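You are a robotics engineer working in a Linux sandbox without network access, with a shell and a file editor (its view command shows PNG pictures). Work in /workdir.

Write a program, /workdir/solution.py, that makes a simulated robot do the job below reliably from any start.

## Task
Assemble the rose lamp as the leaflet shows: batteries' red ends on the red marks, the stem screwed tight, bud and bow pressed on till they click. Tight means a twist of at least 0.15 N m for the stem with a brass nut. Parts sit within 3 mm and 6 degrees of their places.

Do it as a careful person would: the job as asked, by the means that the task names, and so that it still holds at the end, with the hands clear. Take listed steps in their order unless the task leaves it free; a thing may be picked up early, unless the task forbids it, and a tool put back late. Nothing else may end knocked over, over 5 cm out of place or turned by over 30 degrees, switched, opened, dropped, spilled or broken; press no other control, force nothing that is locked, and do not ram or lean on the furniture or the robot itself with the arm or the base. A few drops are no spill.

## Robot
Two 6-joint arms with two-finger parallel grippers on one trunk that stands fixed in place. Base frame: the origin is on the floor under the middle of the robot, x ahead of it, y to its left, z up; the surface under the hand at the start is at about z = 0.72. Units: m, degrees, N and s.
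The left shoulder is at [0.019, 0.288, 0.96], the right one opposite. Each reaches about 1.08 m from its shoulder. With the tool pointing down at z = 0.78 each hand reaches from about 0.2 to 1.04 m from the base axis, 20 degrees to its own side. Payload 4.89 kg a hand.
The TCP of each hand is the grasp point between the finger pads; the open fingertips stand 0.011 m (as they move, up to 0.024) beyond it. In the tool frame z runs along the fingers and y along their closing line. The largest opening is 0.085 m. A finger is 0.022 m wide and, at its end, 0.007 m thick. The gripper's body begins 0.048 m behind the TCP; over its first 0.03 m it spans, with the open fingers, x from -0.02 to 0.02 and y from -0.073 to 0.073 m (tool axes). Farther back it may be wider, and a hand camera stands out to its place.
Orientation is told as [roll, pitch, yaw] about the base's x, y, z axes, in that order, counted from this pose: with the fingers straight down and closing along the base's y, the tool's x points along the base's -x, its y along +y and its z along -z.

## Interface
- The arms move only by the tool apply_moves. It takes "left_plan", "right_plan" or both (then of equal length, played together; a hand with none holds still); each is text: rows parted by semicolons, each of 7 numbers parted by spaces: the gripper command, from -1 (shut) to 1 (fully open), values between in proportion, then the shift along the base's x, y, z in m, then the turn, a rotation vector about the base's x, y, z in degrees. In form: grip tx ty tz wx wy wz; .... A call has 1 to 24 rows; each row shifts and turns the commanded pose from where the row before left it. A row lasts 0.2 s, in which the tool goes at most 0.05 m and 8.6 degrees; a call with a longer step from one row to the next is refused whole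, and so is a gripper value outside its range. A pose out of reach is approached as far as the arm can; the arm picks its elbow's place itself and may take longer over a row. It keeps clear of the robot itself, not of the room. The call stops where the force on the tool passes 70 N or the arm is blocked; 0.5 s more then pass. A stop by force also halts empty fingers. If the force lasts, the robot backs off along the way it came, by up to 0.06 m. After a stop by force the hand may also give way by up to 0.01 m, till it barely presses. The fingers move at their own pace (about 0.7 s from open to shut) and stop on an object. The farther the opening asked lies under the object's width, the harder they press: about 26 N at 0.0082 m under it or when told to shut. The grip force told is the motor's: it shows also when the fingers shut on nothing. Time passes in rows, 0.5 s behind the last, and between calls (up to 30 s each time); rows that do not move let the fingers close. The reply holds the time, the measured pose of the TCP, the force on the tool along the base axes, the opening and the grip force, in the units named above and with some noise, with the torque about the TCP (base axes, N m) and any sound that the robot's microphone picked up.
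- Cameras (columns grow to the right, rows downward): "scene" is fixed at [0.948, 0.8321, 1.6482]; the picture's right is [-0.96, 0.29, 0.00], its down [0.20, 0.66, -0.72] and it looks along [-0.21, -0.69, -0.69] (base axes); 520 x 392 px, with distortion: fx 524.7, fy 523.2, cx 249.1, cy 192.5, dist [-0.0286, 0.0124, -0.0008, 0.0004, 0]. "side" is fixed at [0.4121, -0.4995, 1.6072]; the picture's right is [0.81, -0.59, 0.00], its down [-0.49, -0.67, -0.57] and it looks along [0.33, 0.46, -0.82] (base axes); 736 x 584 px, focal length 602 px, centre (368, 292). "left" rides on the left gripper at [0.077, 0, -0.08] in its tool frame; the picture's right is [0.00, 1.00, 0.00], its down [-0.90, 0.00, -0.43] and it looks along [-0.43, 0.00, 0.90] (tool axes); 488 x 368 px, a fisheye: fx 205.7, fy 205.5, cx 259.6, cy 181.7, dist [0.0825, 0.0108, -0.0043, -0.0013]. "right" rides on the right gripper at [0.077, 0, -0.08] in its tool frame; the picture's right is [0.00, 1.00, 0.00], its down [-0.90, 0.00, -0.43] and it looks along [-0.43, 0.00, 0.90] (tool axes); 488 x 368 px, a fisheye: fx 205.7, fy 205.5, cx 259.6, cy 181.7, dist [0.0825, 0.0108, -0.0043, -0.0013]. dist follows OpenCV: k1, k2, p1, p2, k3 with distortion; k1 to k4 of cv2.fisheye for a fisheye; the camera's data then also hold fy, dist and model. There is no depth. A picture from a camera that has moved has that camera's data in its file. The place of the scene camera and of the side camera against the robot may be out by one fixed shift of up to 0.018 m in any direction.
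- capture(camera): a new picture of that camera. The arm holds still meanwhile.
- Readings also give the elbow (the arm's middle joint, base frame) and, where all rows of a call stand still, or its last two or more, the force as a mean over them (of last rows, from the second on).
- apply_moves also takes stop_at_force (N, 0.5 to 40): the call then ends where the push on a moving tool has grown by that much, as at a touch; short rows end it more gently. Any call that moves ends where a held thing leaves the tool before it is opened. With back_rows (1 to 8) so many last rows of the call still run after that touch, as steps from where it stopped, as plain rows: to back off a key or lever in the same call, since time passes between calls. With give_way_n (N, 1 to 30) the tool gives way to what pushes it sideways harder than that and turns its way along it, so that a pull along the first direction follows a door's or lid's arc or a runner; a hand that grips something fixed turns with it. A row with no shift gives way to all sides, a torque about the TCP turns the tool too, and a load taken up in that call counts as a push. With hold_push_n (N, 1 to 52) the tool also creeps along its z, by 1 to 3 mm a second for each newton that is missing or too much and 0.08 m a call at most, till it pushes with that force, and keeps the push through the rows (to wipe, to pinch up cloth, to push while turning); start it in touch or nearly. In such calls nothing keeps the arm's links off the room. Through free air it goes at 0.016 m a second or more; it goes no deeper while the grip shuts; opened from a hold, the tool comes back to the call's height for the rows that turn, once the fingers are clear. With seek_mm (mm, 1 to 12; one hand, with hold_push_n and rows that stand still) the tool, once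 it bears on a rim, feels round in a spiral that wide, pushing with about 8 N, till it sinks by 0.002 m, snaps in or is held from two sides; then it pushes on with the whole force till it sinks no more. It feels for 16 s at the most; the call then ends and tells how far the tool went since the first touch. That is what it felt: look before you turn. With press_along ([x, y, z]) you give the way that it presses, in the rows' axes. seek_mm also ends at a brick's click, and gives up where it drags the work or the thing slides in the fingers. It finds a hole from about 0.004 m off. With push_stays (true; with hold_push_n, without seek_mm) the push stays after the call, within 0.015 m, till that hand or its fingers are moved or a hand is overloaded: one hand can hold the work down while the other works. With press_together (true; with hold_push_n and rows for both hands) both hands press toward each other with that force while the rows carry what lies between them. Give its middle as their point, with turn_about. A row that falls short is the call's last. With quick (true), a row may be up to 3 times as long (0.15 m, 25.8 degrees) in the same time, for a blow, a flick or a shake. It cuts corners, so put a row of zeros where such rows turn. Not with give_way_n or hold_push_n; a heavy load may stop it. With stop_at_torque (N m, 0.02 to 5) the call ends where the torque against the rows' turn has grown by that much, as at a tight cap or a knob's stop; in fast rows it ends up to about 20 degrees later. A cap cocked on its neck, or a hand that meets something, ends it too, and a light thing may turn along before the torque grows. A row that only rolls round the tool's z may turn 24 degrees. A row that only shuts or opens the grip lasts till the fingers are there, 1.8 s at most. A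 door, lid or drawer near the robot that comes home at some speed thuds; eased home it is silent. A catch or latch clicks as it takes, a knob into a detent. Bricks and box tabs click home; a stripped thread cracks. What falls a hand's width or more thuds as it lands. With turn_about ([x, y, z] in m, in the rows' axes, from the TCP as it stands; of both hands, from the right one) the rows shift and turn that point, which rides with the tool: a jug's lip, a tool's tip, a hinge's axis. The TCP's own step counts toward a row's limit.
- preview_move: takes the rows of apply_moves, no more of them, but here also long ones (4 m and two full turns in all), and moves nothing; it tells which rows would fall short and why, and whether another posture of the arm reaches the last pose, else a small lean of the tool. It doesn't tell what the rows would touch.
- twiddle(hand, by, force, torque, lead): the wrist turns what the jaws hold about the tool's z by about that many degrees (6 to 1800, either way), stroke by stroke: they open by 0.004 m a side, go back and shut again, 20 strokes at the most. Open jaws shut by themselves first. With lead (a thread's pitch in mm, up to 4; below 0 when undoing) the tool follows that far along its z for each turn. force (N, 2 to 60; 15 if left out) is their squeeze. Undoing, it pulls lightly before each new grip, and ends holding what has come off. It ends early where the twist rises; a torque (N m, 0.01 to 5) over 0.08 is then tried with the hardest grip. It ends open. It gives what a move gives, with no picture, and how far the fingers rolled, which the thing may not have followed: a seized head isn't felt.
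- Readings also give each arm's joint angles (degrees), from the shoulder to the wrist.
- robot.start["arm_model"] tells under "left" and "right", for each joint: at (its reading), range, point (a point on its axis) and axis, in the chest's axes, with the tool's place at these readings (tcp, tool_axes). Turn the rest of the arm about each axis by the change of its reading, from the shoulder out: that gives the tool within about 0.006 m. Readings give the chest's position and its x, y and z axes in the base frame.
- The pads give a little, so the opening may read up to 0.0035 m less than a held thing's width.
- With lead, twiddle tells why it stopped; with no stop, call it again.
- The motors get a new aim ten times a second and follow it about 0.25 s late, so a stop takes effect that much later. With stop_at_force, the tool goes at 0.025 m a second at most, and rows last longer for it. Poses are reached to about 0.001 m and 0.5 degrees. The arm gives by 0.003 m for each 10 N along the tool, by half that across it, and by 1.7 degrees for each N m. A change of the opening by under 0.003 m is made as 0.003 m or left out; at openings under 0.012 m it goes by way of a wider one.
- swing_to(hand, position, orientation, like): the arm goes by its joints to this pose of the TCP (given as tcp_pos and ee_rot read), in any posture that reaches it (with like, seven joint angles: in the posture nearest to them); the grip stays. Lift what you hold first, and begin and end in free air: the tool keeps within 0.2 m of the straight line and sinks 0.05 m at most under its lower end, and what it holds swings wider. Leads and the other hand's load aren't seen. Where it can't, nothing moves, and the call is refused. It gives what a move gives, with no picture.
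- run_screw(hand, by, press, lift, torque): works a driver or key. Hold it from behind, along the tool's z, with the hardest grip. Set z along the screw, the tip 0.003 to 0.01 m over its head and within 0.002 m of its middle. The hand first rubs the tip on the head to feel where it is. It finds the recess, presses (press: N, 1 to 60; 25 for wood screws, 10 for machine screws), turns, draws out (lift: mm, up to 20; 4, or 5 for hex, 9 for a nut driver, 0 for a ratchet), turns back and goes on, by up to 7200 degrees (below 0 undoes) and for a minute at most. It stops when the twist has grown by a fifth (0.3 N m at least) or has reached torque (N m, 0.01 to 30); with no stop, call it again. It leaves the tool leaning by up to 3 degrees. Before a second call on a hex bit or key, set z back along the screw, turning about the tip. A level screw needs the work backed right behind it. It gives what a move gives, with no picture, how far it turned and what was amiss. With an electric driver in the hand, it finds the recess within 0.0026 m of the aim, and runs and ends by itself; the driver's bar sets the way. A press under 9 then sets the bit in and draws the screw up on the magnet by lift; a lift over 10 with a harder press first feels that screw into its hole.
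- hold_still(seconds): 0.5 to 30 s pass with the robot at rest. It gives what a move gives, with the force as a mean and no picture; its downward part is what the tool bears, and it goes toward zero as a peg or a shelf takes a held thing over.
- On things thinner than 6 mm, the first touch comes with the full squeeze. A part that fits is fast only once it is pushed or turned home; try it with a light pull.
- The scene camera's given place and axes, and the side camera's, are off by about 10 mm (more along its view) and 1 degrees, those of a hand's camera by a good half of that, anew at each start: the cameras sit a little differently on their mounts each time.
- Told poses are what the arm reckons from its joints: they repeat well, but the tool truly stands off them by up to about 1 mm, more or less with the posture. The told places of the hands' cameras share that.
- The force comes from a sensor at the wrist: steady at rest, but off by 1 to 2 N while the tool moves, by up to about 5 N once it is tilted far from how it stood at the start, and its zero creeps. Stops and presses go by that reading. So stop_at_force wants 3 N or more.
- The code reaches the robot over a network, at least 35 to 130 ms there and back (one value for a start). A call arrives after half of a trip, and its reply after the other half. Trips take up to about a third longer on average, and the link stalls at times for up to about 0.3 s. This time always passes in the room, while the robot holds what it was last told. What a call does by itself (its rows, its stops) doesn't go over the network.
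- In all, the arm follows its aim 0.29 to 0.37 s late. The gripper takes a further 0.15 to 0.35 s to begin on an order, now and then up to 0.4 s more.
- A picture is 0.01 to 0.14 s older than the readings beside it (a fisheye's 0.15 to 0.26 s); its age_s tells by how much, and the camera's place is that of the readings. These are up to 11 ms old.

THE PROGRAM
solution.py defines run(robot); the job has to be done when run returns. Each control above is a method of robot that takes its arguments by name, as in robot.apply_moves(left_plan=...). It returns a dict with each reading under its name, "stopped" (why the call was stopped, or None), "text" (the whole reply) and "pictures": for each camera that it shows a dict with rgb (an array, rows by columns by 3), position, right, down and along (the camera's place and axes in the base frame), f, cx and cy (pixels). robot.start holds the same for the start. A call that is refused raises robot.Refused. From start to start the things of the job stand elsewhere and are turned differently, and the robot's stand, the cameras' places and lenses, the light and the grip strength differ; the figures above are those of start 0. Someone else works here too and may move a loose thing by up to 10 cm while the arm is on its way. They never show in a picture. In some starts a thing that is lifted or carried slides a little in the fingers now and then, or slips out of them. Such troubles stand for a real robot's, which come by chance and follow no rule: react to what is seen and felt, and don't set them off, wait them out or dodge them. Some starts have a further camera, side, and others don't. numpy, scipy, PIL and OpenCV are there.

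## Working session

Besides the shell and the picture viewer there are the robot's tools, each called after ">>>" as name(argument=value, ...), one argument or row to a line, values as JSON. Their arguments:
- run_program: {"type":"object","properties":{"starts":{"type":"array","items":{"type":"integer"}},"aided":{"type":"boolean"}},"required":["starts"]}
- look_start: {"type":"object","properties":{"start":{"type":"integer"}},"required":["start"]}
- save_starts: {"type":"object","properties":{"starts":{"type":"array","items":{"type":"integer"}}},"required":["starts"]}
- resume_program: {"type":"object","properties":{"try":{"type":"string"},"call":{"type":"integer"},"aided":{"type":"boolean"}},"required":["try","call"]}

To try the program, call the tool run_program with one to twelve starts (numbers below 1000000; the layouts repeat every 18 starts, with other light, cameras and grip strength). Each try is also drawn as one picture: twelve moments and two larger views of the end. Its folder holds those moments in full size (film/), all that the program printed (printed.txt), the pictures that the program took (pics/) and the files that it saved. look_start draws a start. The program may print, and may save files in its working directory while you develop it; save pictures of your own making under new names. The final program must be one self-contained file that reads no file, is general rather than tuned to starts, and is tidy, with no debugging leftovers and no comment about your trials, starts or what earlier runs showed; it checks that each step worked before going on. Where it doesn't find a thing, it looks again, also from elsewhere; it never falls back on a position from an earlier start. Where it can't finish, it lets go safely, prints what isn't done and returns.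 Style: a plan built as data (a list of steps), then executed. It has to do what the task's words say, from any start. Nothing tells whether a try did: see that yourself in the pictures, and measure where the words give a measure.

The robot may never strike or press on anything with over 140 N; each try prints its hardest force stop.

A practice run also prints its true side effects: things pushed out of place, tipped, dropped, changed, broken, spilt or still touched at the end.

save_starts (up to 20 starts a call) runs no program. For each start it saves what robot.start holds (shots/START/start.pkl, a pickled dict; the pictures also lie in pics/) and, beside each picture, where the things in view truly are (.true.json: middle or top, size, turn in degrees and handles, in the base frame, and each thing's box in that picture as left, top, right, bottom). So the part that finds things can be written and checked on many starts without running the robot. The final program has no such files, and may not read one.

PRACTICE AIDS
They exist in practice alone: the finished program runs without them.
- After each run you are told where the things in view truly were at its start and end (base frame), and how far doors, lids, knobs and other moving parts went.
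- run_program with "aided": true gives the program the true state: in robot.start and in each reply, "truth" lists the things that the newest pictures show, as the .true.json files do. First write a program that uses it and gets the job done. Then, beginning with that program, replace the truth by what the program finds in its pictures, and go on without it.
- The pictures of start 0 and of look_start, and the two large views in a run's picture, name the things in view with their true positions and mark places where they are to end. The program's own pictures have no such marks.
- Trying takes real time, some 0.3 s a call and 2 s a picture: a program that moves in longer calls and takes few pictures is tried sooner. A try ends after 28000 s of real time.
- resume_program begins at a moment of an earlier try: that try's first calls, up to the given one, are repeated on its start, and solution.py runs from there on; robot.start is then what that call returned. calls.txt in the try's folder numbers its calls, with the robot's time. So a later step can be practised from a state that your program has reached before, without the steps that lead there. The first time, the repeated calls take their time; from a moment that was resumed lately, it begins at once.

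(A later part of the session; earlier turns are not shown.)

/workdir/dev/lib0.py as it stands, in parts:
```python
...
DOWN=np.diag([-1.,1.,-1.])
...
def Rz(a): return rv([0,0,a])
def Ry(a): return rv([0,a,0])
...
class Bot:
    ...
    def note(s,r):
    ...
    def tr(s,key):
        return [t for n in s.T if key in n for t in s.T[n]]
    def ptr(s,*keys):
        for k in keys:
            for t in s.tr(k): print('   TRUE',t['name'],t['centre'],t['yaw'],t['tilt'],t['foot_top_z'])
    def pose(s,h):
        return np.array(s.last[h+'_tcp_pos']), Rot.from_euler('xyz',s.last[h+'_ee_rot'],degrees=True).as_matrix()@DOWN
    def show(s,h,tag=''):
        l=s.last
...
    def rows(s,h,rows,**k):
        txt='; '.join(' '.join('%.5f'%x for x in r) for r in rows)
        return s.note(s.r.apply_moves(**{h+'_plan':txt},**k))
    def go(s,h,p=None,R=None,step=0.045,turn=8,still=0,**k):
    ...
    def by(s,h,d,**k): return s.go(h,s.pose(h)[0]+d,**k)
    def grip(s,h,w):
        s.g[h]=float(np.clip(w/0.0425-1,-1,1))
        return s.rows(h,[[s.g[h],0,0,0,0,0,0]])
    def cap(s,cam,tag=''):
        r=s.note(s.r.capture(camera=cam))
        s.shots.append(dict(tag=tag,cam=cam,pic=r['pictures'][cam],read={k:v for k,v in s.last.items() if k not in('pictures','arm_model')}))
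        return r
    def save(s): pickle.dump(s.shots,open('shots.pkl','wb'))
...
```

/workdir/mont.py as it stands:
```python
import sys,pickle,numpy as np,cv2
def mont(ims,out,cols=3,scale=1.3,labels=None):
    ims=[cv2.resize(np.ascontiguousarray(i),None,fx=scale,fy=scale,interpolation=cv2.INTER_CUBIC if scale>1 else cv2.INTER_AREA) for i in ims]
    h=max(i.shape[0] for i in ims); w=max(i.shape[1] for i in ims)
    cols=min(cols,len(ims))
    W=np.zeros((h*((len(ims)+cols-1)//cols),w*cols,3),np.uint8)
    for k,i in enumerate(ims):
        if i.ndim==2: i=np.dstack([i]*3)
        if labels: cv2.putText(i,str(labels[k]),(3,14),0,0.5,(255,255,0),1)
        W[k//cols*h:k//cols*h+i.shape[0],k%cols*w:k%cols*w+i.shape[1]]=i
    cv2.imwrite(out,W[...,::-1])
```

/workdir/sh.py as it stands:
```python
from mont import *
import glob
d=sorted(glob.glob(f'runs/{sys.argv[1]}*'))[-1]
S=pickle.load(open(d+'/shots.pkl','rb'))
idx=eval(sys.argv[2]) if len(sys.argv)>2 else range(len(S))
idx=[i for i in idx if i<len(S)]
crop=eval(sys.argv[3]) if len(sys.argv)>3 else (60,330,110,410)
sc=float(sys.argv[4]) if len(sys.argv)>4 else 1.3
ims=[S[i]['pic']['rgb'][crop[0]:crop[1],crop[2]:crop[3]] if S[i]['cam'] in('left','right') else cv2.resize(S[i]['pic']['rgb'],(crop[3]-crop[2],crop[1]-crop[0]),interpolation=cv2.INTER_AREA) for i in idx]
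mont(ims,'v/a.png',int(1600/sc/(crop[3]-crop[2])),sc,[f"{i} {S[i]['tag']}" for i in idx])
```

>>> resume_program(
  try="010_start2",
  call=148,
  aided=true,
)

```text
start 2: the program ran to its end; ended at 383 s after 14 calls; force stops 0; side effects: none; picture: runs/011_start2/film.png
truly, at the start (base frame, m): round lamp base middle [0.818, -0.086, 0.745], turned -92.0 degrees; white battery with a red end middle [0.751, -0.229, 0.727], turned 37.0 degrees; white battery with a red end middle [0.628, 0.011, 0.727], turned -11.0 degrees; moss green cover middle [0.861, -0.225, 0.729], turned 90.0 degrees; sleeve with two leaves middle [0.797, 0.04, 0.747], turned 160.0 degrees; pale green calyx middle [0.628, -0.048, 0.728], turned 7.0 degrees; wide red petal cup middle [0.739, 0.145, 0.747], turned -42.0 degrees; narrow pink petal cup middle [0.896, 0.141, 0.739], turned -63.0 degrees; clear dome middle [0.709, -0.353, 0.813], turned 159.0 degrees; stem with a brass nut middle [0.84, 0.244, 0.729], turned -100.0 degrees; cream light bud middle [0.669, 0.09, 0.729], turned -161.0 degrees; purple rosette bow middle [0.902, -0.354, 0.732], turned -80.0 degrees; gold grooved post middle [0.785, 0.305, 0.812], turned -180.0 degrees; yellow posy middle [0.73, 0.305, 0.754], turned -90.0 degrees; white name card middle [0.67, 0.345, 0.745], turned -90.0 degrees; gold grooved post middle [0.785, 0.385, 0.812], turned -180.0 degrees
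truly, at the end (base frame, m): round lamp base middle [0.819, -0.087, 0.745], turned -94.0 degrees; moss green cover middle [0.819, -0.087, 0.752], turned 87.0 degrees; sleeve with two leaves middle [0.797, 0.04, 0.747], turned 160.0 degrees; pale green calyx middle [0.628, -0.048, 0.728], turned 7.0 degrees; wide red petal cup middle [0.739, 0.145, 0.747], turned -42.0 degrees; narrow pink petal cup middle [0.896, 0.141, 0.739], turned -63.0 degrees; clear dome middle [0.709, -0.353, 0.813], turned 159.0 degrees; stem with a brass nut middle [0.819, -0.087, 0.803], turned 139.0 degrees; cream light bud middle [0.669, 0.09, 0.729], turned -161.0 degrees; purple rosette bow middle [0.902, -0.354, 0.732], turned -80.0 degrees; rose lamp leaflet middle [1.034, -0.01, 0.853], turned -90.0 degrees; white name card middle [0.67, 0.345, 0.745], turned -90.0 degrees; yellow posy middle [0.73, 0.305, 0.754], turned -90.0 degrees; gold grooved post middle [0.785, 0.305, 0.812], turned -180.0 degrees; yellow posy middle [0.73, 0.385, 0.754], turned -90.0 degrees; gold grooved post middle [0.785, 0.385, 0.812], turned -180.0 degrees
  >> 227.6 ["stopped in row 22 (right hand): the force on the tool changed by as much as was asked; the commanded pose now lies on the row's line, as far along as the tool got"]
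at nut t 227.6 right [0.8198, -0.0857, 0.8037] [-0.2, -0.1, -0.1] F [0.3, -0.6, 1.9] M [0.07, 0.1, -0.01] op 0.036 0.2
   TRUE stem with a brass nut [0.818, -0.086, 0.809] 117.0 0 [0.767, 0.852]
   TRUE round lamp base [0.818, -0.086, 0.745] -92.0 0 [0.72, 0.77]
  >> 279.4 ['fingers rolled: 720.0', 'strokes: 6']
tw t 279.4 right [0.8195, -0.0855, 0.8028] [-0.3, 0.5, -0.4] F [0.7, -0.2, 0.3] M [0.03, 0.11, -0.02] op 0.0128 0.2
   TRUE stem with a brass nut [0.82, -0.086, 0.807] 123.0 0 [0.765, 0.85]
   TRUE round lamp base [0.82, -0.086, 0.745] -92.0 0 [0.72, 0.77]
   TRUE moss green cover [0.82, -0.086, 0.752] 89.0 0 [0.743, 0.761]
  >> 331.1 ['fingers rolled: 720.0', 'strokes: 6']
tw t 331.1 right [0.8195, -0.0862, 0.8016] [-0.8, 0.8, -0.3] F [0.4, -0.1, 0.3] M [0.01, 0.07, -0.02] op 0.0128 0.1
   TRUE stem with a brass nut [0.819, -0.087, 0.805] 136.0 0 [0.763, 0.848]
   TRUE round lamp base [0.819, -0.087, 0.745] -94.0 0 [0.72, 0.77]
   TRUE moss green cover [0.819, -0.087, 0.752] 88.0 0 [0.743, 0.761]
  >> 382.5 ['fingers rolled: 720.0', 'strokes: 6']
tw t 382.5 right [0.8183, -0.0861, 0.7991] [-0.5, 0.9, -0.4] F [0.8, -0.7, 0.7] M [0.1, 0.12, -0.01] op 0.0128 0.0
   TRUE stem with a brass nut [0.819, -0.087, 0.803] 139.0 0 [0.761, 0.846]
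   TRUE round lamp base [0.819, -0.087, 0.745] -94.0 0 [0.72, 0.77]
   TRUE moss green cover [0.819, -0.087, 0.752] 87.0 0 [0.743, 0.761]
```

```bash
cd /workdir && tail -9 runs/011*/calls.txt; head -8 runs/011*/printed.txt; python3 sh.py 011
```

```text
154 222.7 s apply_moves
155 227.6 s apply_moves
156 227.7 s capture
157 279.4 s twiddle
158 279.5 s capture
159 331.1 s twiddle
160 331.2 s capture
161 382.5 s twiddle
162 382.6 s capture
  >> 227.6 ["stopped in row 22 (right hand): the force on the tool changed by as much as was asked; the commanded pose now lies on the row's line, as far along as the tool got"]
at nut t 227.6 right [0.8198, -0.0857, 0.8037] [-0.2, -0.1, -0.1] F [0.3, -0.6, 1.9] M [0.07, 0.1, -0.01] op 0.036 0.2
   TRUE stem with a brass nut [0.818, -0.086, 0.809] 117.0 0 [0.767, 0.852]
   TRUE round lamp base [0.818, -0.086, 0.745] -92.0 0 [0.72, 0.77]
  >> 279.4 ['fingers rolled: 720.0', 'strokes: 6']
tw t 279.4 right [0.8195, -0.0855, 0.8028] [-0.3, 0.5, -0.4] F [0.7, -0.2, 0.3] M [0.03, 0.11, -0.02] op 0.0128 0.2
   TRUE stem with a brass nut [0.82, -0.086, 0.807] 123.0 0 [0.765, 0.85]
   TRUE round lamp base [0.82, -0.086, 0.745] -92.0 0 [0.72, 0.77]
```

View /workdir/v/a.png

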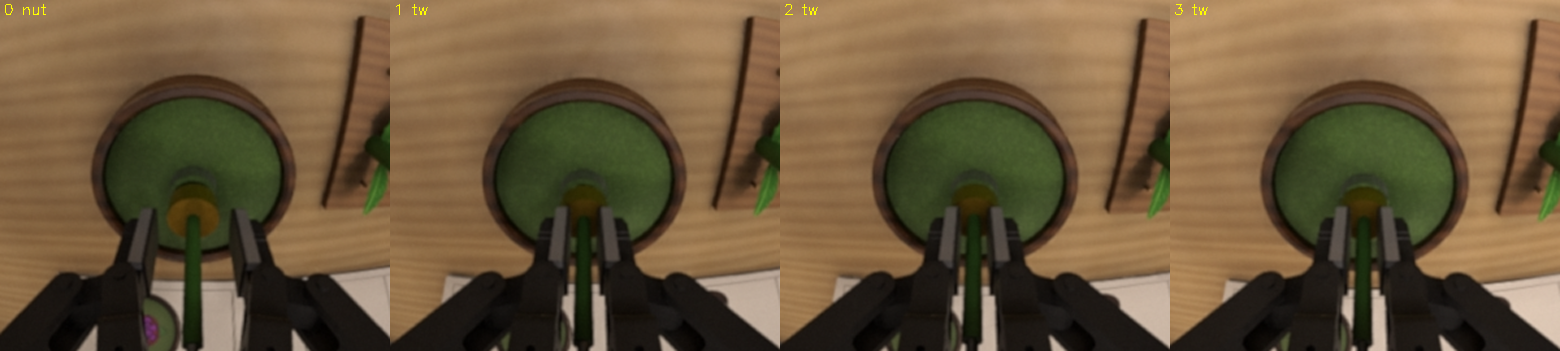

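```bash
cd /workdir && cat > dev/e8.py <<'E'
def run(robot):
  b=Bot(robot); h='right'
  try:
    b.by(h,[0,0,0.008])
    for i in range(2):
        r=b.note(robot.twiddle(hand=h,by=240,force=15,torque=0.2,lead=1.0)); b.show(h,'tw'); b.cap(h,'tw'); b.ptr('brass','base','cover')
    b.grip(h,0); b.show(h,'grip')
    for i in range(6):
        b.rows(h,[[-1,0,0,0,0,0,-3]]+[[-1,0,0,0,0,0,0]]*2); b.show(h,'turn')
    b.cap(h,'tw'); b.ptr('brass','base','cover')
    b.by(h,[0,0,0.01],still=3); b.show(h,'lift'); b.by(h,[0,0,-0.01],still=3); b.show(h,'back')
  finally:
    b.save()
E
cat dev/lib0.py dev/e8.py > solution.py
```

```text
(no output)
```

>>> resume_program(
  try="011_start2",
  call=162,
  aided=true,
)

```text
start 2: the program ran to its end; ended at 451 s after 15 calls; force stops 0; side effects: rl stem is still touched; picture: runs/012_start2/film.png
truly, at the start (base frame, m): round lamp base middle [0.818, -0.086, 0.745], turned -92.0 degrees; white battery with a red end middle [0.751, -0.229, 0.727], turned 37.0 degrees; white battery with a red end middle [0.628, 0.011, 0.727], turned -11.0 degrees; moss green cover middle [0.861, -0.225, 0.729], turned 90.0 degrees; sleeve with two leaves middle [0.797, 0.04, 0.747], turned 160.0 degrees; pale green calyx middle [0.628, -0.048, 0.728], turned 7.0 degrees; wide red petal cup middle [0.739, 0.145, 0.747], turned -42.0 degrees; narrow pink petal cup middle [0.896, 0.141, 0.739], turned -63.0 degrees; clear dome middle [0.709, -0.353, 0.813], turned 159.0 degrees; stem with a brass nut middle [0.84, 0.244, 0.729], turned -100.0 degrees; cream light bud middle [0.669, 0.09, 0.729], turned -161.0 degrees; purple rosette bow middle [0.902, -0.354, 0.732], turned -80.0 degrees; gold grooved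 post middle [0.785, 0.305, 0.812], turned -180.0 degrees; yellow posy middle [0.73, 0.305, 0.754], turned -90.0 degrees; white name card middle [0.67, 0.345, 0.745], turned -90.0 degrees; gold grooved post middle [0.785, 0.385, 0.812], turned -180.0 degrees
truly, at the end (base frame, m): round lamp base middle [0.819, -0.085, 0.745], turned -135.0 degrees; moss green cover middle [0.819, -0.086, 0.752], turned 47.0 degrees; sleeve with two leaves middle [0.797, 0.04, 0.747], turned 160.0 degrees; pale green calyx middle [0.628, -0.048, 0.728], turned 7.0 degrees; wide red petal cup middle [0.739, 0.145, 0.747], turned -42.0 degrees; narrow pink petal cup middle [0.896, 0.141, 0.739], turned -63.0 degrees; clear dome middle [0.709, -0.353, 0.813], turned 159.0 degrees; stem with a brass nut middle [0.819, -0.085, 0.803], turned 77.0 degrees; cream light bud middle [0.669, 0.09, 0.729], turned -161.0 degrees; purple rosette bow middle [0.902, -0.354, 0.732], turned -80.0 degrees; rose lamp leaflet middle [1.034, -0.01, 0.853], turned -90.0 degrees; white name card middle [0.67, 0.345, 0.745], turned -90.0 degrees; yellow posy middle [0.73, 0.305, 0.754], turned -90.0 degrees; gold grooved post middle [0.785, 0.305, 0.812], turned -180.0 degrees; yellow posy middle [0.73, 0.385, 0.754], turned -90.0 degrees; gold grooved post middle [0.785, 0.385, 0.812], turned -180.0 degrees
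  >> 412.3 ['fingers rolled: 161.0', 'strokes: 4', 'stopped: it turns too hard, or the strokes slip, at about 0.09 N m']
tw t 412.3 right [0.8178, -0.0858, 0.8071] [-0.4, 0.5, -21.3] F [0.8, 0.2, 0.4] M [-0.06, 0.12, -0.01] op 0.0128 0.1
   TRUE stem with a brass nut [0.819, -0.086, 0.803] 94.0 0 [0.761, 0.846]
   TRUE round lamp base [0.819, -0.086, 0.745] -118.0 0 [0.72, 0.77]
   TRUE moss green cover [0.819, -0.087, 0.752] 63.0 0 [0.743, 0.761]
  >> 438.9 ['fingers rolled: 123.0', 'strokes: 4', 'stopped: it turns too hard, or the strokes slip, at about 0.10 N m']
tw t 438.9 right [0.8166, -0.0854, 0.8072] [0.0, 1.0, 16.9] F [0.5, 0.3, 0.0] M [-0.05, 0.08, 0.0] op 0.0128 0.0
   TRUE stem with a brass nut [0.818, -0.085, 0.803] 78.0 0 [0.761, 0.846]
   TRUE round lamp base [0.818, -0.085, 0.745] -134.0 0 [0.72, 0.77]
   TRUE moss green cover [0.818, -0.085, 0.752] 48.0 0 [0.743, 0.761]
grip t 440.5 right [0.8166, -0.0854, 0.8072] [0.0, 1.0, 16.9] F [0.3, 0.6, -0.3] M [-0.09, 0.05, 0.0] op 0.0067 26.3
turn t 441.8 right [0.8165, -0.0853, 0.8072] [0.0, 1.0, 13.9] F [0.0, 0.6, 0.1] M [-0.08, 0.09, 0.01] op 0.0067 26.2
turn t 443.1 right [0.8164, -0.0852, 0.8072] [0.0, 1.0, 10.8] F [0.2, 0.1, 0.1] M [0.01, 0.08, 0.0] op 0.0067 26.1
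turn t 444.4 right [0.8164, -0.0852, 0.8072] [0.0, 1.0, 8.1] F [0.7, 0.2, 0.1] M [-0.02, 0.14, 0.03] op 0.0067 26.0
turn t 445.7 right [0.8163, -0.0851, 0.8072] [0.0, 1.0, 5.1] F [0.6, 0.5, -0.1] M [-0.02, 0.1, 0.03] op 0.0067 26.6
turn t 447.0 right [0.8163, -0.085, 0.8072] [0.0, 1.0, 2.1] F [0.4, 0.3, 0.6] M [0.01, 0.08, 0.04] op 0.0067 26.8
turn t 448.3 right [0.817, -0.0853, 0.8072] [0.0, 1.1, -0.9] F [1.0, 0.1, 0.5] M [0.02, 0.1, 0.04] op 0.0067 26.3
   TRUE stem with a brass nut [0.819, -0.085, 0.803] 77.0 0 [0.761, 0.846]
   TRUE round lamp base [0.819, -0.085, 0.745] -135.0 0 [0.72, 0.77]
   TRUE moss green cover [0.819, -0.086, 0.752] 47.0 0 [0.743, 0.761]
lift t 449.9 right [0.8169, -0.0855, 0.8171] [0.0, 1.1, -1.0] F [0.7, 0.2, -4.7] M [-0.03, 0.11, -0.03] op 0.0067 26.7
back t 451.4 right [0.8168, -0.0854, 0.8074] [0.0, 1.1, -1.0] F [0.0, -0.9, -4.3] M [0.14, 0.0, 0.0] op 0.0067 26.3
```

```bash
cd /workdir && head -8 runs/012*/printed.txt
```

```text
  >> 412.3 ['fingers rolled: 161.0', 'strokes: 4', 'stopped: it turns too hard, or the strokes slip, at about 0.09 N m']
tw t 412.3 right [0.8178, -0.0858, 0.8071] [-0.4, 0.5, -21.3] F [0.8, 0.2, 0.4] M [-0.06, 0.12, -0.01] op 0.0128 0.1
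   TRUE stem with a brass nut [0.819, -0.086, 0.803] 94.0 0 [0.761, 0.846]
   TRUE round lamp base [0.819, -0.086, 0.745] -118.0 0 [0.72, 0.77]
   TRUE moss green cover [0.819, -0.087, 0.752] 63.0 0 [0.743, 0.761]
  >> 438.9 ['fingers rolled: 123.0', 'strokes: 4', 'stopped: it turns too hard, or the strokes slip, at about 0.10 N m']
tw t 438.9 right [0.8166, -0.0854, 0.8072] [0.0, 1.0, 16.9] F [0.5, 0.3, 0.0] M [-0.05, 0.08, 0.0] op 0.0128 0.0
   TRUE stem with a brass nut [0.818, -0.085, 0.803] 78.0 0 [0.761, 0.846]
```

```bash
cd /workdir && cat > dev/e9.py <<'E'
def run(robot):
  b=Bot(robot); h='right'
  try:
    c=np.array([0.8183,-0.0858,0.770])
    b.grip(h,0.04); b.by(h,[0,0,0.08]); R=Rz(20)@Ry(-28)@DOWN
    p=c-R[:,2]*0.019
    b.go(h,p+[0,0,0.1],R); b.go(h,p+[0,0,0.03],R); b.go(h,p,R,step=0.003,stop_at_force=5); b.show(h,'at'); b.cap(h,'at'); b.cap('side')
    def ft():
        F=np.array(b.last['right_ft_force']); return F,np.array(b.last['right_moment'])+np.cross(b.pose(h)[0]-c,F)
    b.note(robot.hold_still(seconds=1)); F0,M0=ft()
    b.grip(h,0); b.show(h,'grip')
    b.rows(h,[[-1,0,0,-0.004,0,0,0]]+[[-1,0,0,0,0,0,0]]*3); b.show(h,'press')
    for i in range(16):
        b.rows(h,[[-1,0,0,0,0,0,-2]]*2+[[-1,0,0,0,0,0,0]]*5,turn_about=list(c-b.pose(h)[0])); F,M=ft()
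        b.cap(h); print(i,np.round(F-F0,1),np.round(M-M0,2),round((M-M0)@b.pose(h)[1][:,2],2),b.last['right_ee_rot'],b.tr('brass')[0]['yaw'],b.tr('lamp base')[0]['yaw'],b.last['right_tcp_pos'][2])
  finally:
    b.save()
E
cat dev/lib0.py dev/e9.py > solution.py; sed -n 163,168p runs/012*/calls.txt
```

```text
163 383.5 s apply_moves
164 412.3 s twiddle
165 412.4 s capture
166 438.9 s twiddle
167 438.9 s capture
168 440.5 s apply_moves
```

>>> resume_program(
  try="012_start2",
  call=165,
  aided=true,
)

```text
start 2: the program ran to its end; ended at 460 s after 42 calls; force stops 0; side effects: rl stem is still touched; picture: runs/013_start2/film.png
truly, at the start (base frame, m): round lamp base middle [0.818, -0.086, 0.745], turned -92.0 degrees; white battery with a red end middle [0.751, -0.229, 0.727], turned 37.0 degrees; white battery with a red end middle [0.628, 0.011, 0.727], turned -11.0 degrees; moss green cover middle [0.861, -0.225, 0.729], turned 90.0 degrees; sleeve with two leaves middle [0.797, 0.04, 0.747], turned 160.0 degrees; pale green calyx middle [0.628, -0.048, 0.728], turned 7.0 degrees; wide red petal cup middle [0.739, 0.145, 0.747], turned -42.0 degrees; narrow pink petal cup middle [0.896, 0.141, 0.739], turned -63.0 degrees; clear dome middle [0.709, -0.353, 0.813], turned 159.0 degrees; stem with a brass nut middle [0.84, 0.244, 0.729], turned -100.0 degrees; cream light bud middle [0.669, 0.09, 0.729], turned -161.0 degrees; purple rosette bow middle [0.902, -0.354, 0.732], turned -80.0 degrees; gold grooved post middle [0.785, 0.305, 0.812], turned -180.0 degrees; yellow posy middle [0.73, 0.305, 0.754], turned -90.0 degrees; white name card middle [0.67, 0.345, 0.745], turned -90.0 degrees; gold grooved post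 middle [0.785, 0.385, 0.812], turned -180.0 degrees
truly, at the end (base frame, m): round lamp base middle [0.819, -0.085, 0.745], turned -139.0 degrees; moss green cover middle [0.819, -0.086, 0.752], turned 43.0 degrees; sleeve with two leaves middle [0.797, 0.04, 0.747], turned 160.0 degrees; pale green calyx middle [0.628, -0.048, 0.728], turned 7.0 degrees; wide red petal cup middle [0.739, 0.145, 0.747], turned -42.0 degrees; narrow pink petal cup middle [0.896, 0.141, 0.739], turned -63.0 degrees; clear dome middle [0.709, -0.353, 0.813], turned 159.0 degrees; stem with a brass nut middle [0.819, -0.085, 0.803], turned 60.0 degrees; cream light bud middle [0.669, 0.09, 0.729], turned -161.0 degrees; purple rosette bow middle [0.902, -0.354, 0.732], turned -80.0 degrees; rose lamp leaflet middle [1.034, -0.01, 0.853], turned -90.0 degrees; white name card middle [0.67, 0.345, 0.745], turned -90.0 degrees; yellow posy middle [0.73, 0.305, 0.754], turned -90.0 degrees; gold grooved post middle [0.785, 0.305, 0.812], turned -180.0 degrees; yellow posy middle [0.73, 0.385, 0.754], turned -90.0 degrees; gold grooved post middle [0.785, 0.385, 0.812], turned -180.0 degrees
at t 421.1 right [0.8098, -0.0887, 0.7874] [-0.1, -28.1, 19.8] F [1.0, -0.3, -1.0] M [0.06, 0.03, 0.04] op 0.04 0.0
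grip t 424.0 right [0.8098, -0.0889, 0.7876] [-0.2, -28.1, 19.8] F [1.6, -0.6, -0.2] M [-0.02, 0.08, 0.01] op 0.0253 27.0
press t 425.6 right [0.8098, -0.0889, 0.7875] [-0.2, -28.3, 19.9] F [-0.4, -0.5, 6.2] M [-0.03, 0.02, 0.0] op 0.0253 26.7
0 [-1.6 -1.1  7.3] [-0.02 -0.12  0.08] -0.1 [-0.2, -28.3, 16.4] 91.0 -118.0 0.7875
1 [-0.9 -1.7  6.9] [-0.   -0.1   0.13] -0.13 [-0.3, -28.3, 12.4] 87.0 -118.0 0.7875
2 [-1.5 -0.9  6.5] [ 0.02 -0.18  0.18] -0.17 [-0.3, -28.2, 8.7] 84.0 -119.0 0.7872
3 [-0.9 -0.3  4.9] [-0.13 -0.21  0.19] -0.23 [-0.2, -28.4, 4.6] 80.0 -121.0 0.7873
4 [1.  1.4 5.1] [-0.22 -0.15  0.15] -0.24 [-0.1, -28.4, 0.3] 77.0 -123.0 0.787
5 [-0.6 -0.8  6.1] [ 0.05 -0.15  0.18] -0.13 [-0.2, -28.3, -3.6] 74.0 -125.0 0.787
6 [ 1.3 -0.3  4.6] [-0.04 -0.2   0.13] -0.12 [-0.3, -28.2, -7.5] 72.0 -128.0 0.7868
7 [0.2 0.7 4.6] [-0.25 -0.09  0.08] -0.17 [-0.1, -28.1, -11.7] 68.0 -131.0 0.7867
8 [-0.1 -0.7  4.2] [-0.2  -0.07  0.09] -0.16 [0.1, -28.2, -15.9] 65.0 -133.0 0.7866
9 [ 0.6 -0.8  4.8] [0.01 0.05 0.11] -0.1 [-0.2, -28.3, -19.4] 63.0 -136.0 0.7861
10 [ 0.5 -0.9  4.6] [-0.09 -0.08  0.12] -0.13 [0.0, -28.3, -23.6] 61.0 -138.0 0.7859
11 [1.6 0.9 3.3] [-0.07 -0.    0.05] -0.08 [-0.2, -28.0, -27.7] 60.0 -138.0 0.7855
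12 [-0.9 -0.1  2.6] [-0.15 -0.11  0.02] -0.05 [-0.2, -28.2, -31.6] 60.0 -138.0 0.7854
13 [-0.9  2.4  3.4] [-0.21 -0.14 -0.01] -0.03 [0.1, -27.9, -35.9] 60.0 -138.0 0.7853
14 [-0.1 -0.5  4.3] [-0.09 -0.09 -0.06] 0.05 [0.1, -28.0, -40.1] 60.0 -139.0 0.7851
15 [-1.9  0.1  3.5] [-0.02 -0.11 -0.02] 0.05 [0.1, -28.1, -43.8] 60.0 -139.0 0.7849
```

```bash
cd /workdir && head -6 runs/013*/printed.txt; python3 sh.py 013 '[0,1,10,17]'
```

```text
at t 421.1 right [0.8098, -0.0887, 0.7874] [-0.1, -28.1, 19.8] F [1.0, -0.3, -1.0] M [0.06, 0.03, 0.04] op 0.04 0.0
grip t 424.0 right [0.8098, -0.0889, 0.7876] [-0.2, -28.1, 19.8] F [1.6, -0.6, -0.2] M [-0.02, 0.08, 0.01] op 0.0253 27.0
press t 425.6 right [0.8098, -0.0889, 0.7875] [-0.2, -28.3, 19.9] F [-0.4, -0.5, 6.2] M [-0.03, 0.02, 0.0] op 0.0253 26.7
0 [-1.6 -1.1  7.3] [-0.02 -0.12  0.08] -0.1 [-0.2, -28.3, 16.4] 91.0 -118.0 0.7875
1 [-0.9 -1.7  6.9] [-0.   -0.1   0.13] -0.13 [-0.3, -28.3, 12.4] 87.0 -118.0 0.7875
2 [-1.5 -0.9  6.5] [ 0.02 -0.18  0.18] -0.17 [-0.3, -28.2, 8.7] 84.0 -119.0 0.7872
```

View /workdir/v/a.png

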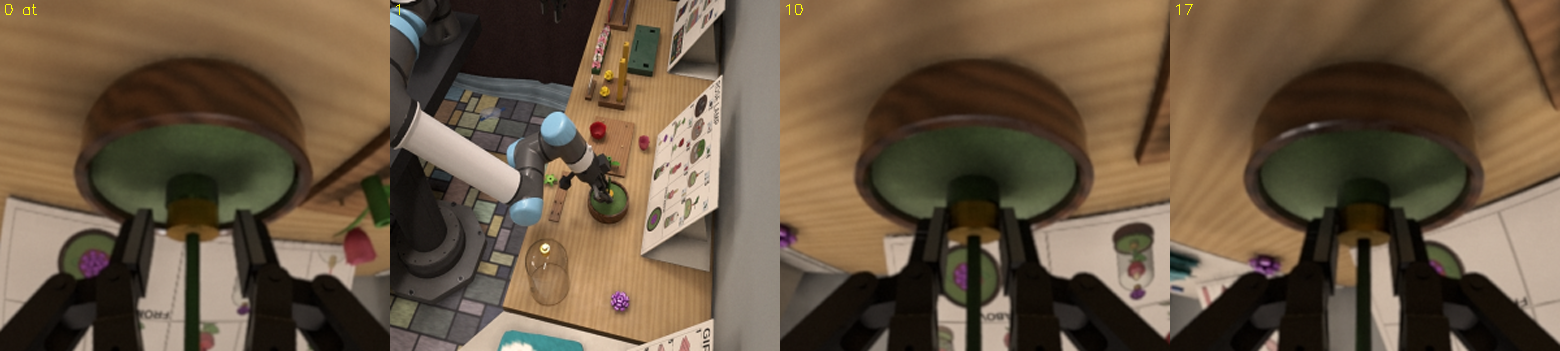

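```bash
cd /workdir && ls && ls dev runs && cat dev/lib0.py && cat dev/e9.py && cat dev/kin.py
```

```text
dev
mont.py
pics
runs
sh.py
shots
solution.py
start0
tr.py
v
dev:
cal.py
e1.py
e2.py
e3.py
e4.py
e5.py
e6.py
e7.py
e8.py
e9.py
kin.py
lib0.py

runs:
002_start13
003_start2
004_start2
005_start2
006_start2
007_start2
008_start2
009_start2
010_start2
011_start2
012_start2
013_start2
import numpy as np, cv2, pickle, time
from scipy.spatial.transform import Rotation as Rot
DOWN=np.diag([-1.,1.,-1.])
def rv(v): return Rot.from_rotvec(np.asarray(v,float),degrees=True).as_matrix()
def Rz(a): return rv([0,0,a])
def Ry(a): return rv([0,a,0])
def Rx(a): return rv([a,0,0])
def logR(R): return Rot.from_matrix(R).as_rotvec(degrees=True)
class Bot:
    def __init__(s,robot):
        s.r=robot; s.last=robot.start; s.g={h:s.last[h+'_opening']/0.0425-1 for h in('left','right')}
        for h in s.g:
            s.g[h]=min(1,s.g[h])
            if s.last[h+'_finger_force']>5: s.g[h]=-1
        s.shots=[]; s.T={}; s.note(robot.start)
    def note(s,r):
        s.last={**s.last,**r}
        extra=[x[:400] for x in r['text'].split('\n') if not x.startswith(('left_','right_','chest','time','taken')) and 'joints allow' not in x]
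        if extra: print('  >>',r.get('time'),extra)
        if r.get('truth'):
            tt=r['truth']; tt=tt['things'] if isinstance(tt,dict) else tt
            new={}
            for t in tt: new.setdefault(t['name'],[]).append(t)
            s.T.update(new)
        return r
    def tr(s,key):
        return [t for n in s.T if key in n for t in s.T[n]]
    def ptr(s,*keys):
        for k in keys:
            for t in s.tr(k): print('   TRUE',t['name'],t['centre'],t['yaw'],t['tilt'],t['foot_top_z'])
    def pose(s,h):
        return np.array(s.last[h+'_tcp_pos']), Rot.from_euler('xyz',s.last[h+'_ee_rot'],degrees=True).as_matrix()@DOWN
    def show(s,h,tag=''):
        l=s.last
        extra=[x for x in l['text'].split('\n') if not x.startswith(('left_','right_','chest','time')) and 'joints allow' not in x]
        print(tag,'t',l['time'],h,l[h+'_tcp_pos'],l[h+'_ee_rot'],'F',l[h+'_ft_force'],'M',l[h+'_moment'],'op',l[h+'_opening'],l[h+'_finger_force'])
    def rows(s,h,rows,**k):
        txt='; '.join(' '.join('%.5f'%x for x in r) for r in rows)
        return s.note(s.r.apply_moves(**{h+'_plan':txt},**k))
    def go(s,h,p=None,R=None,step=0.045,turn=8,still=0,**k):
        p0,R0=s.pose(h)
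        p=p0 if p is None else np.array(p,float); R=R0 if R is None else R
        w=logR(R@R0.T); d=p-p0
        n=max(1,int(np.ceil(max(np.linalg.norm(d)/step,np.linalg.norm(w)/turn))))
        rows=[[s.g[h],*(d/n),*(w/n)]]*n+[[s.g[h],0,0,0,0,0,0]]*still
        for i in range(0,len(rows),24):
            r=s.rows(h,rows[i:i+24],**k)
            if r['stopped']: break
        return r
    def by(s,h,d,**k): return s.go(h,s.pose(h)[0]+d,**k)
    def grip(s,h,w):
        s.g[h]=float(np.clip(w/0.0425-1,-1,1))
        return s.rows(h,[[s.g[h],0,0,0,0,0,0]])
    def cap(s,cam,tag=''):
        r=s.note(s.r.capture(camera=cam))
        s.shots.append(dict(tag=tag,cam=cam,pic=r['pictures'][cam],read={k:v for k,v in s.last.items() if k not in('pictures','arm_model')}))
        return r
    def save(s): pickle.dump(s.shots,open('shots.pkl','wb'))
CAMP=np.array([0.077,0,-0.08]); CAMZ=np.array([-0.4293,0,0.9031])
def look(b,h,target,dist,R,tag=''):
    p=np.array(target)-R@CAMZ*dist-R@CAMP
    b.go(h,p,R,still=3); b.show(h,tag); b.cap(h,tag)
def wrap(a): return (a+180)%360-180
def run(robot):
  b=Bot(robot); h='right'
  try:
    c=np.array([0.8183,-0.0858,0.770])
    b.grip(h,0.04); b.by(h,[0,0,0.08]); R=Rz(20)@Ry(-28)@DOWN
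    p=c-R[:,2]*0.019
    b.go(h,p+[0,0,0.1],R); b.go(h,p+[0,0,0.03],R); b.go(h,p,R,step=0.003,stop_at_force=5); b.show(h,'at'); b.cap(h,'at'); b.cap('side')
    def ft():
        F=np.array(b.last['right_ft_force']); return F,np.array(b.last['right_moment'])+np.cross(b.pose(h)[0]-c,F)
    b.note(robot.hold_still(seconds=1)); F0,M0=ft()
    b.grip(h,0); b.show(h,'grip')
    b.rows(h,[[-1,0,0,-0.004,0,0,0]]+[[-1,0,0,0,0,0,0]]*3); b.show(h,'press')
    for i in range(16):
        b.rows(h,[[-1,0,0,0,0,0,-2]]*2+[[-1,0,0,0,0,0,0]]*5,turn_about=list(c-b.pose(h)[0])); F,M=ft()
        b.cap(h); print(i,np.round(F-F0,1),np.round(M-M0,2),round((M-M0)@b.pose(h)[1][:,2],2),b.last['right_ee_rot'],b.tr('brass')[0]['yaw'],b.tr('lamp base')[0]['yaw'],b.last['right_tcp_pos'][2])
  finally:
    b.save()
def unit(v): return v/(np.linalg.norm(v,axis=-1,keepdims=True)+1e-12)
def posture(h,p,R):
    m=np.array([1,1 if h=='right' else -1,1.])
    z=R[:,2]*m; x=R[:,0]*m; S=np.array([0.06,-0.42,0.96]); W=p*m-0.242*z; D=W-S
    q1=np.arctan2(D[1],D[0])-np.arcsin(0.134/np.hypot(D[0],D[1])); n=np.array([-np.sin(q1),np.cos(q1),0])
    u=unit(np.cross(z,n)); V=W-0.1*u-0.134*n
    q7=np.degrees(np.arctan2(np.cross(-u,x)@z,-u@x))
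    return dict(q1=np.degrees(q1),reach=np.linalg.norm(V-S),q6=np.degrees(np.arccos(z@n)),q7=q7,V=V*m)
```

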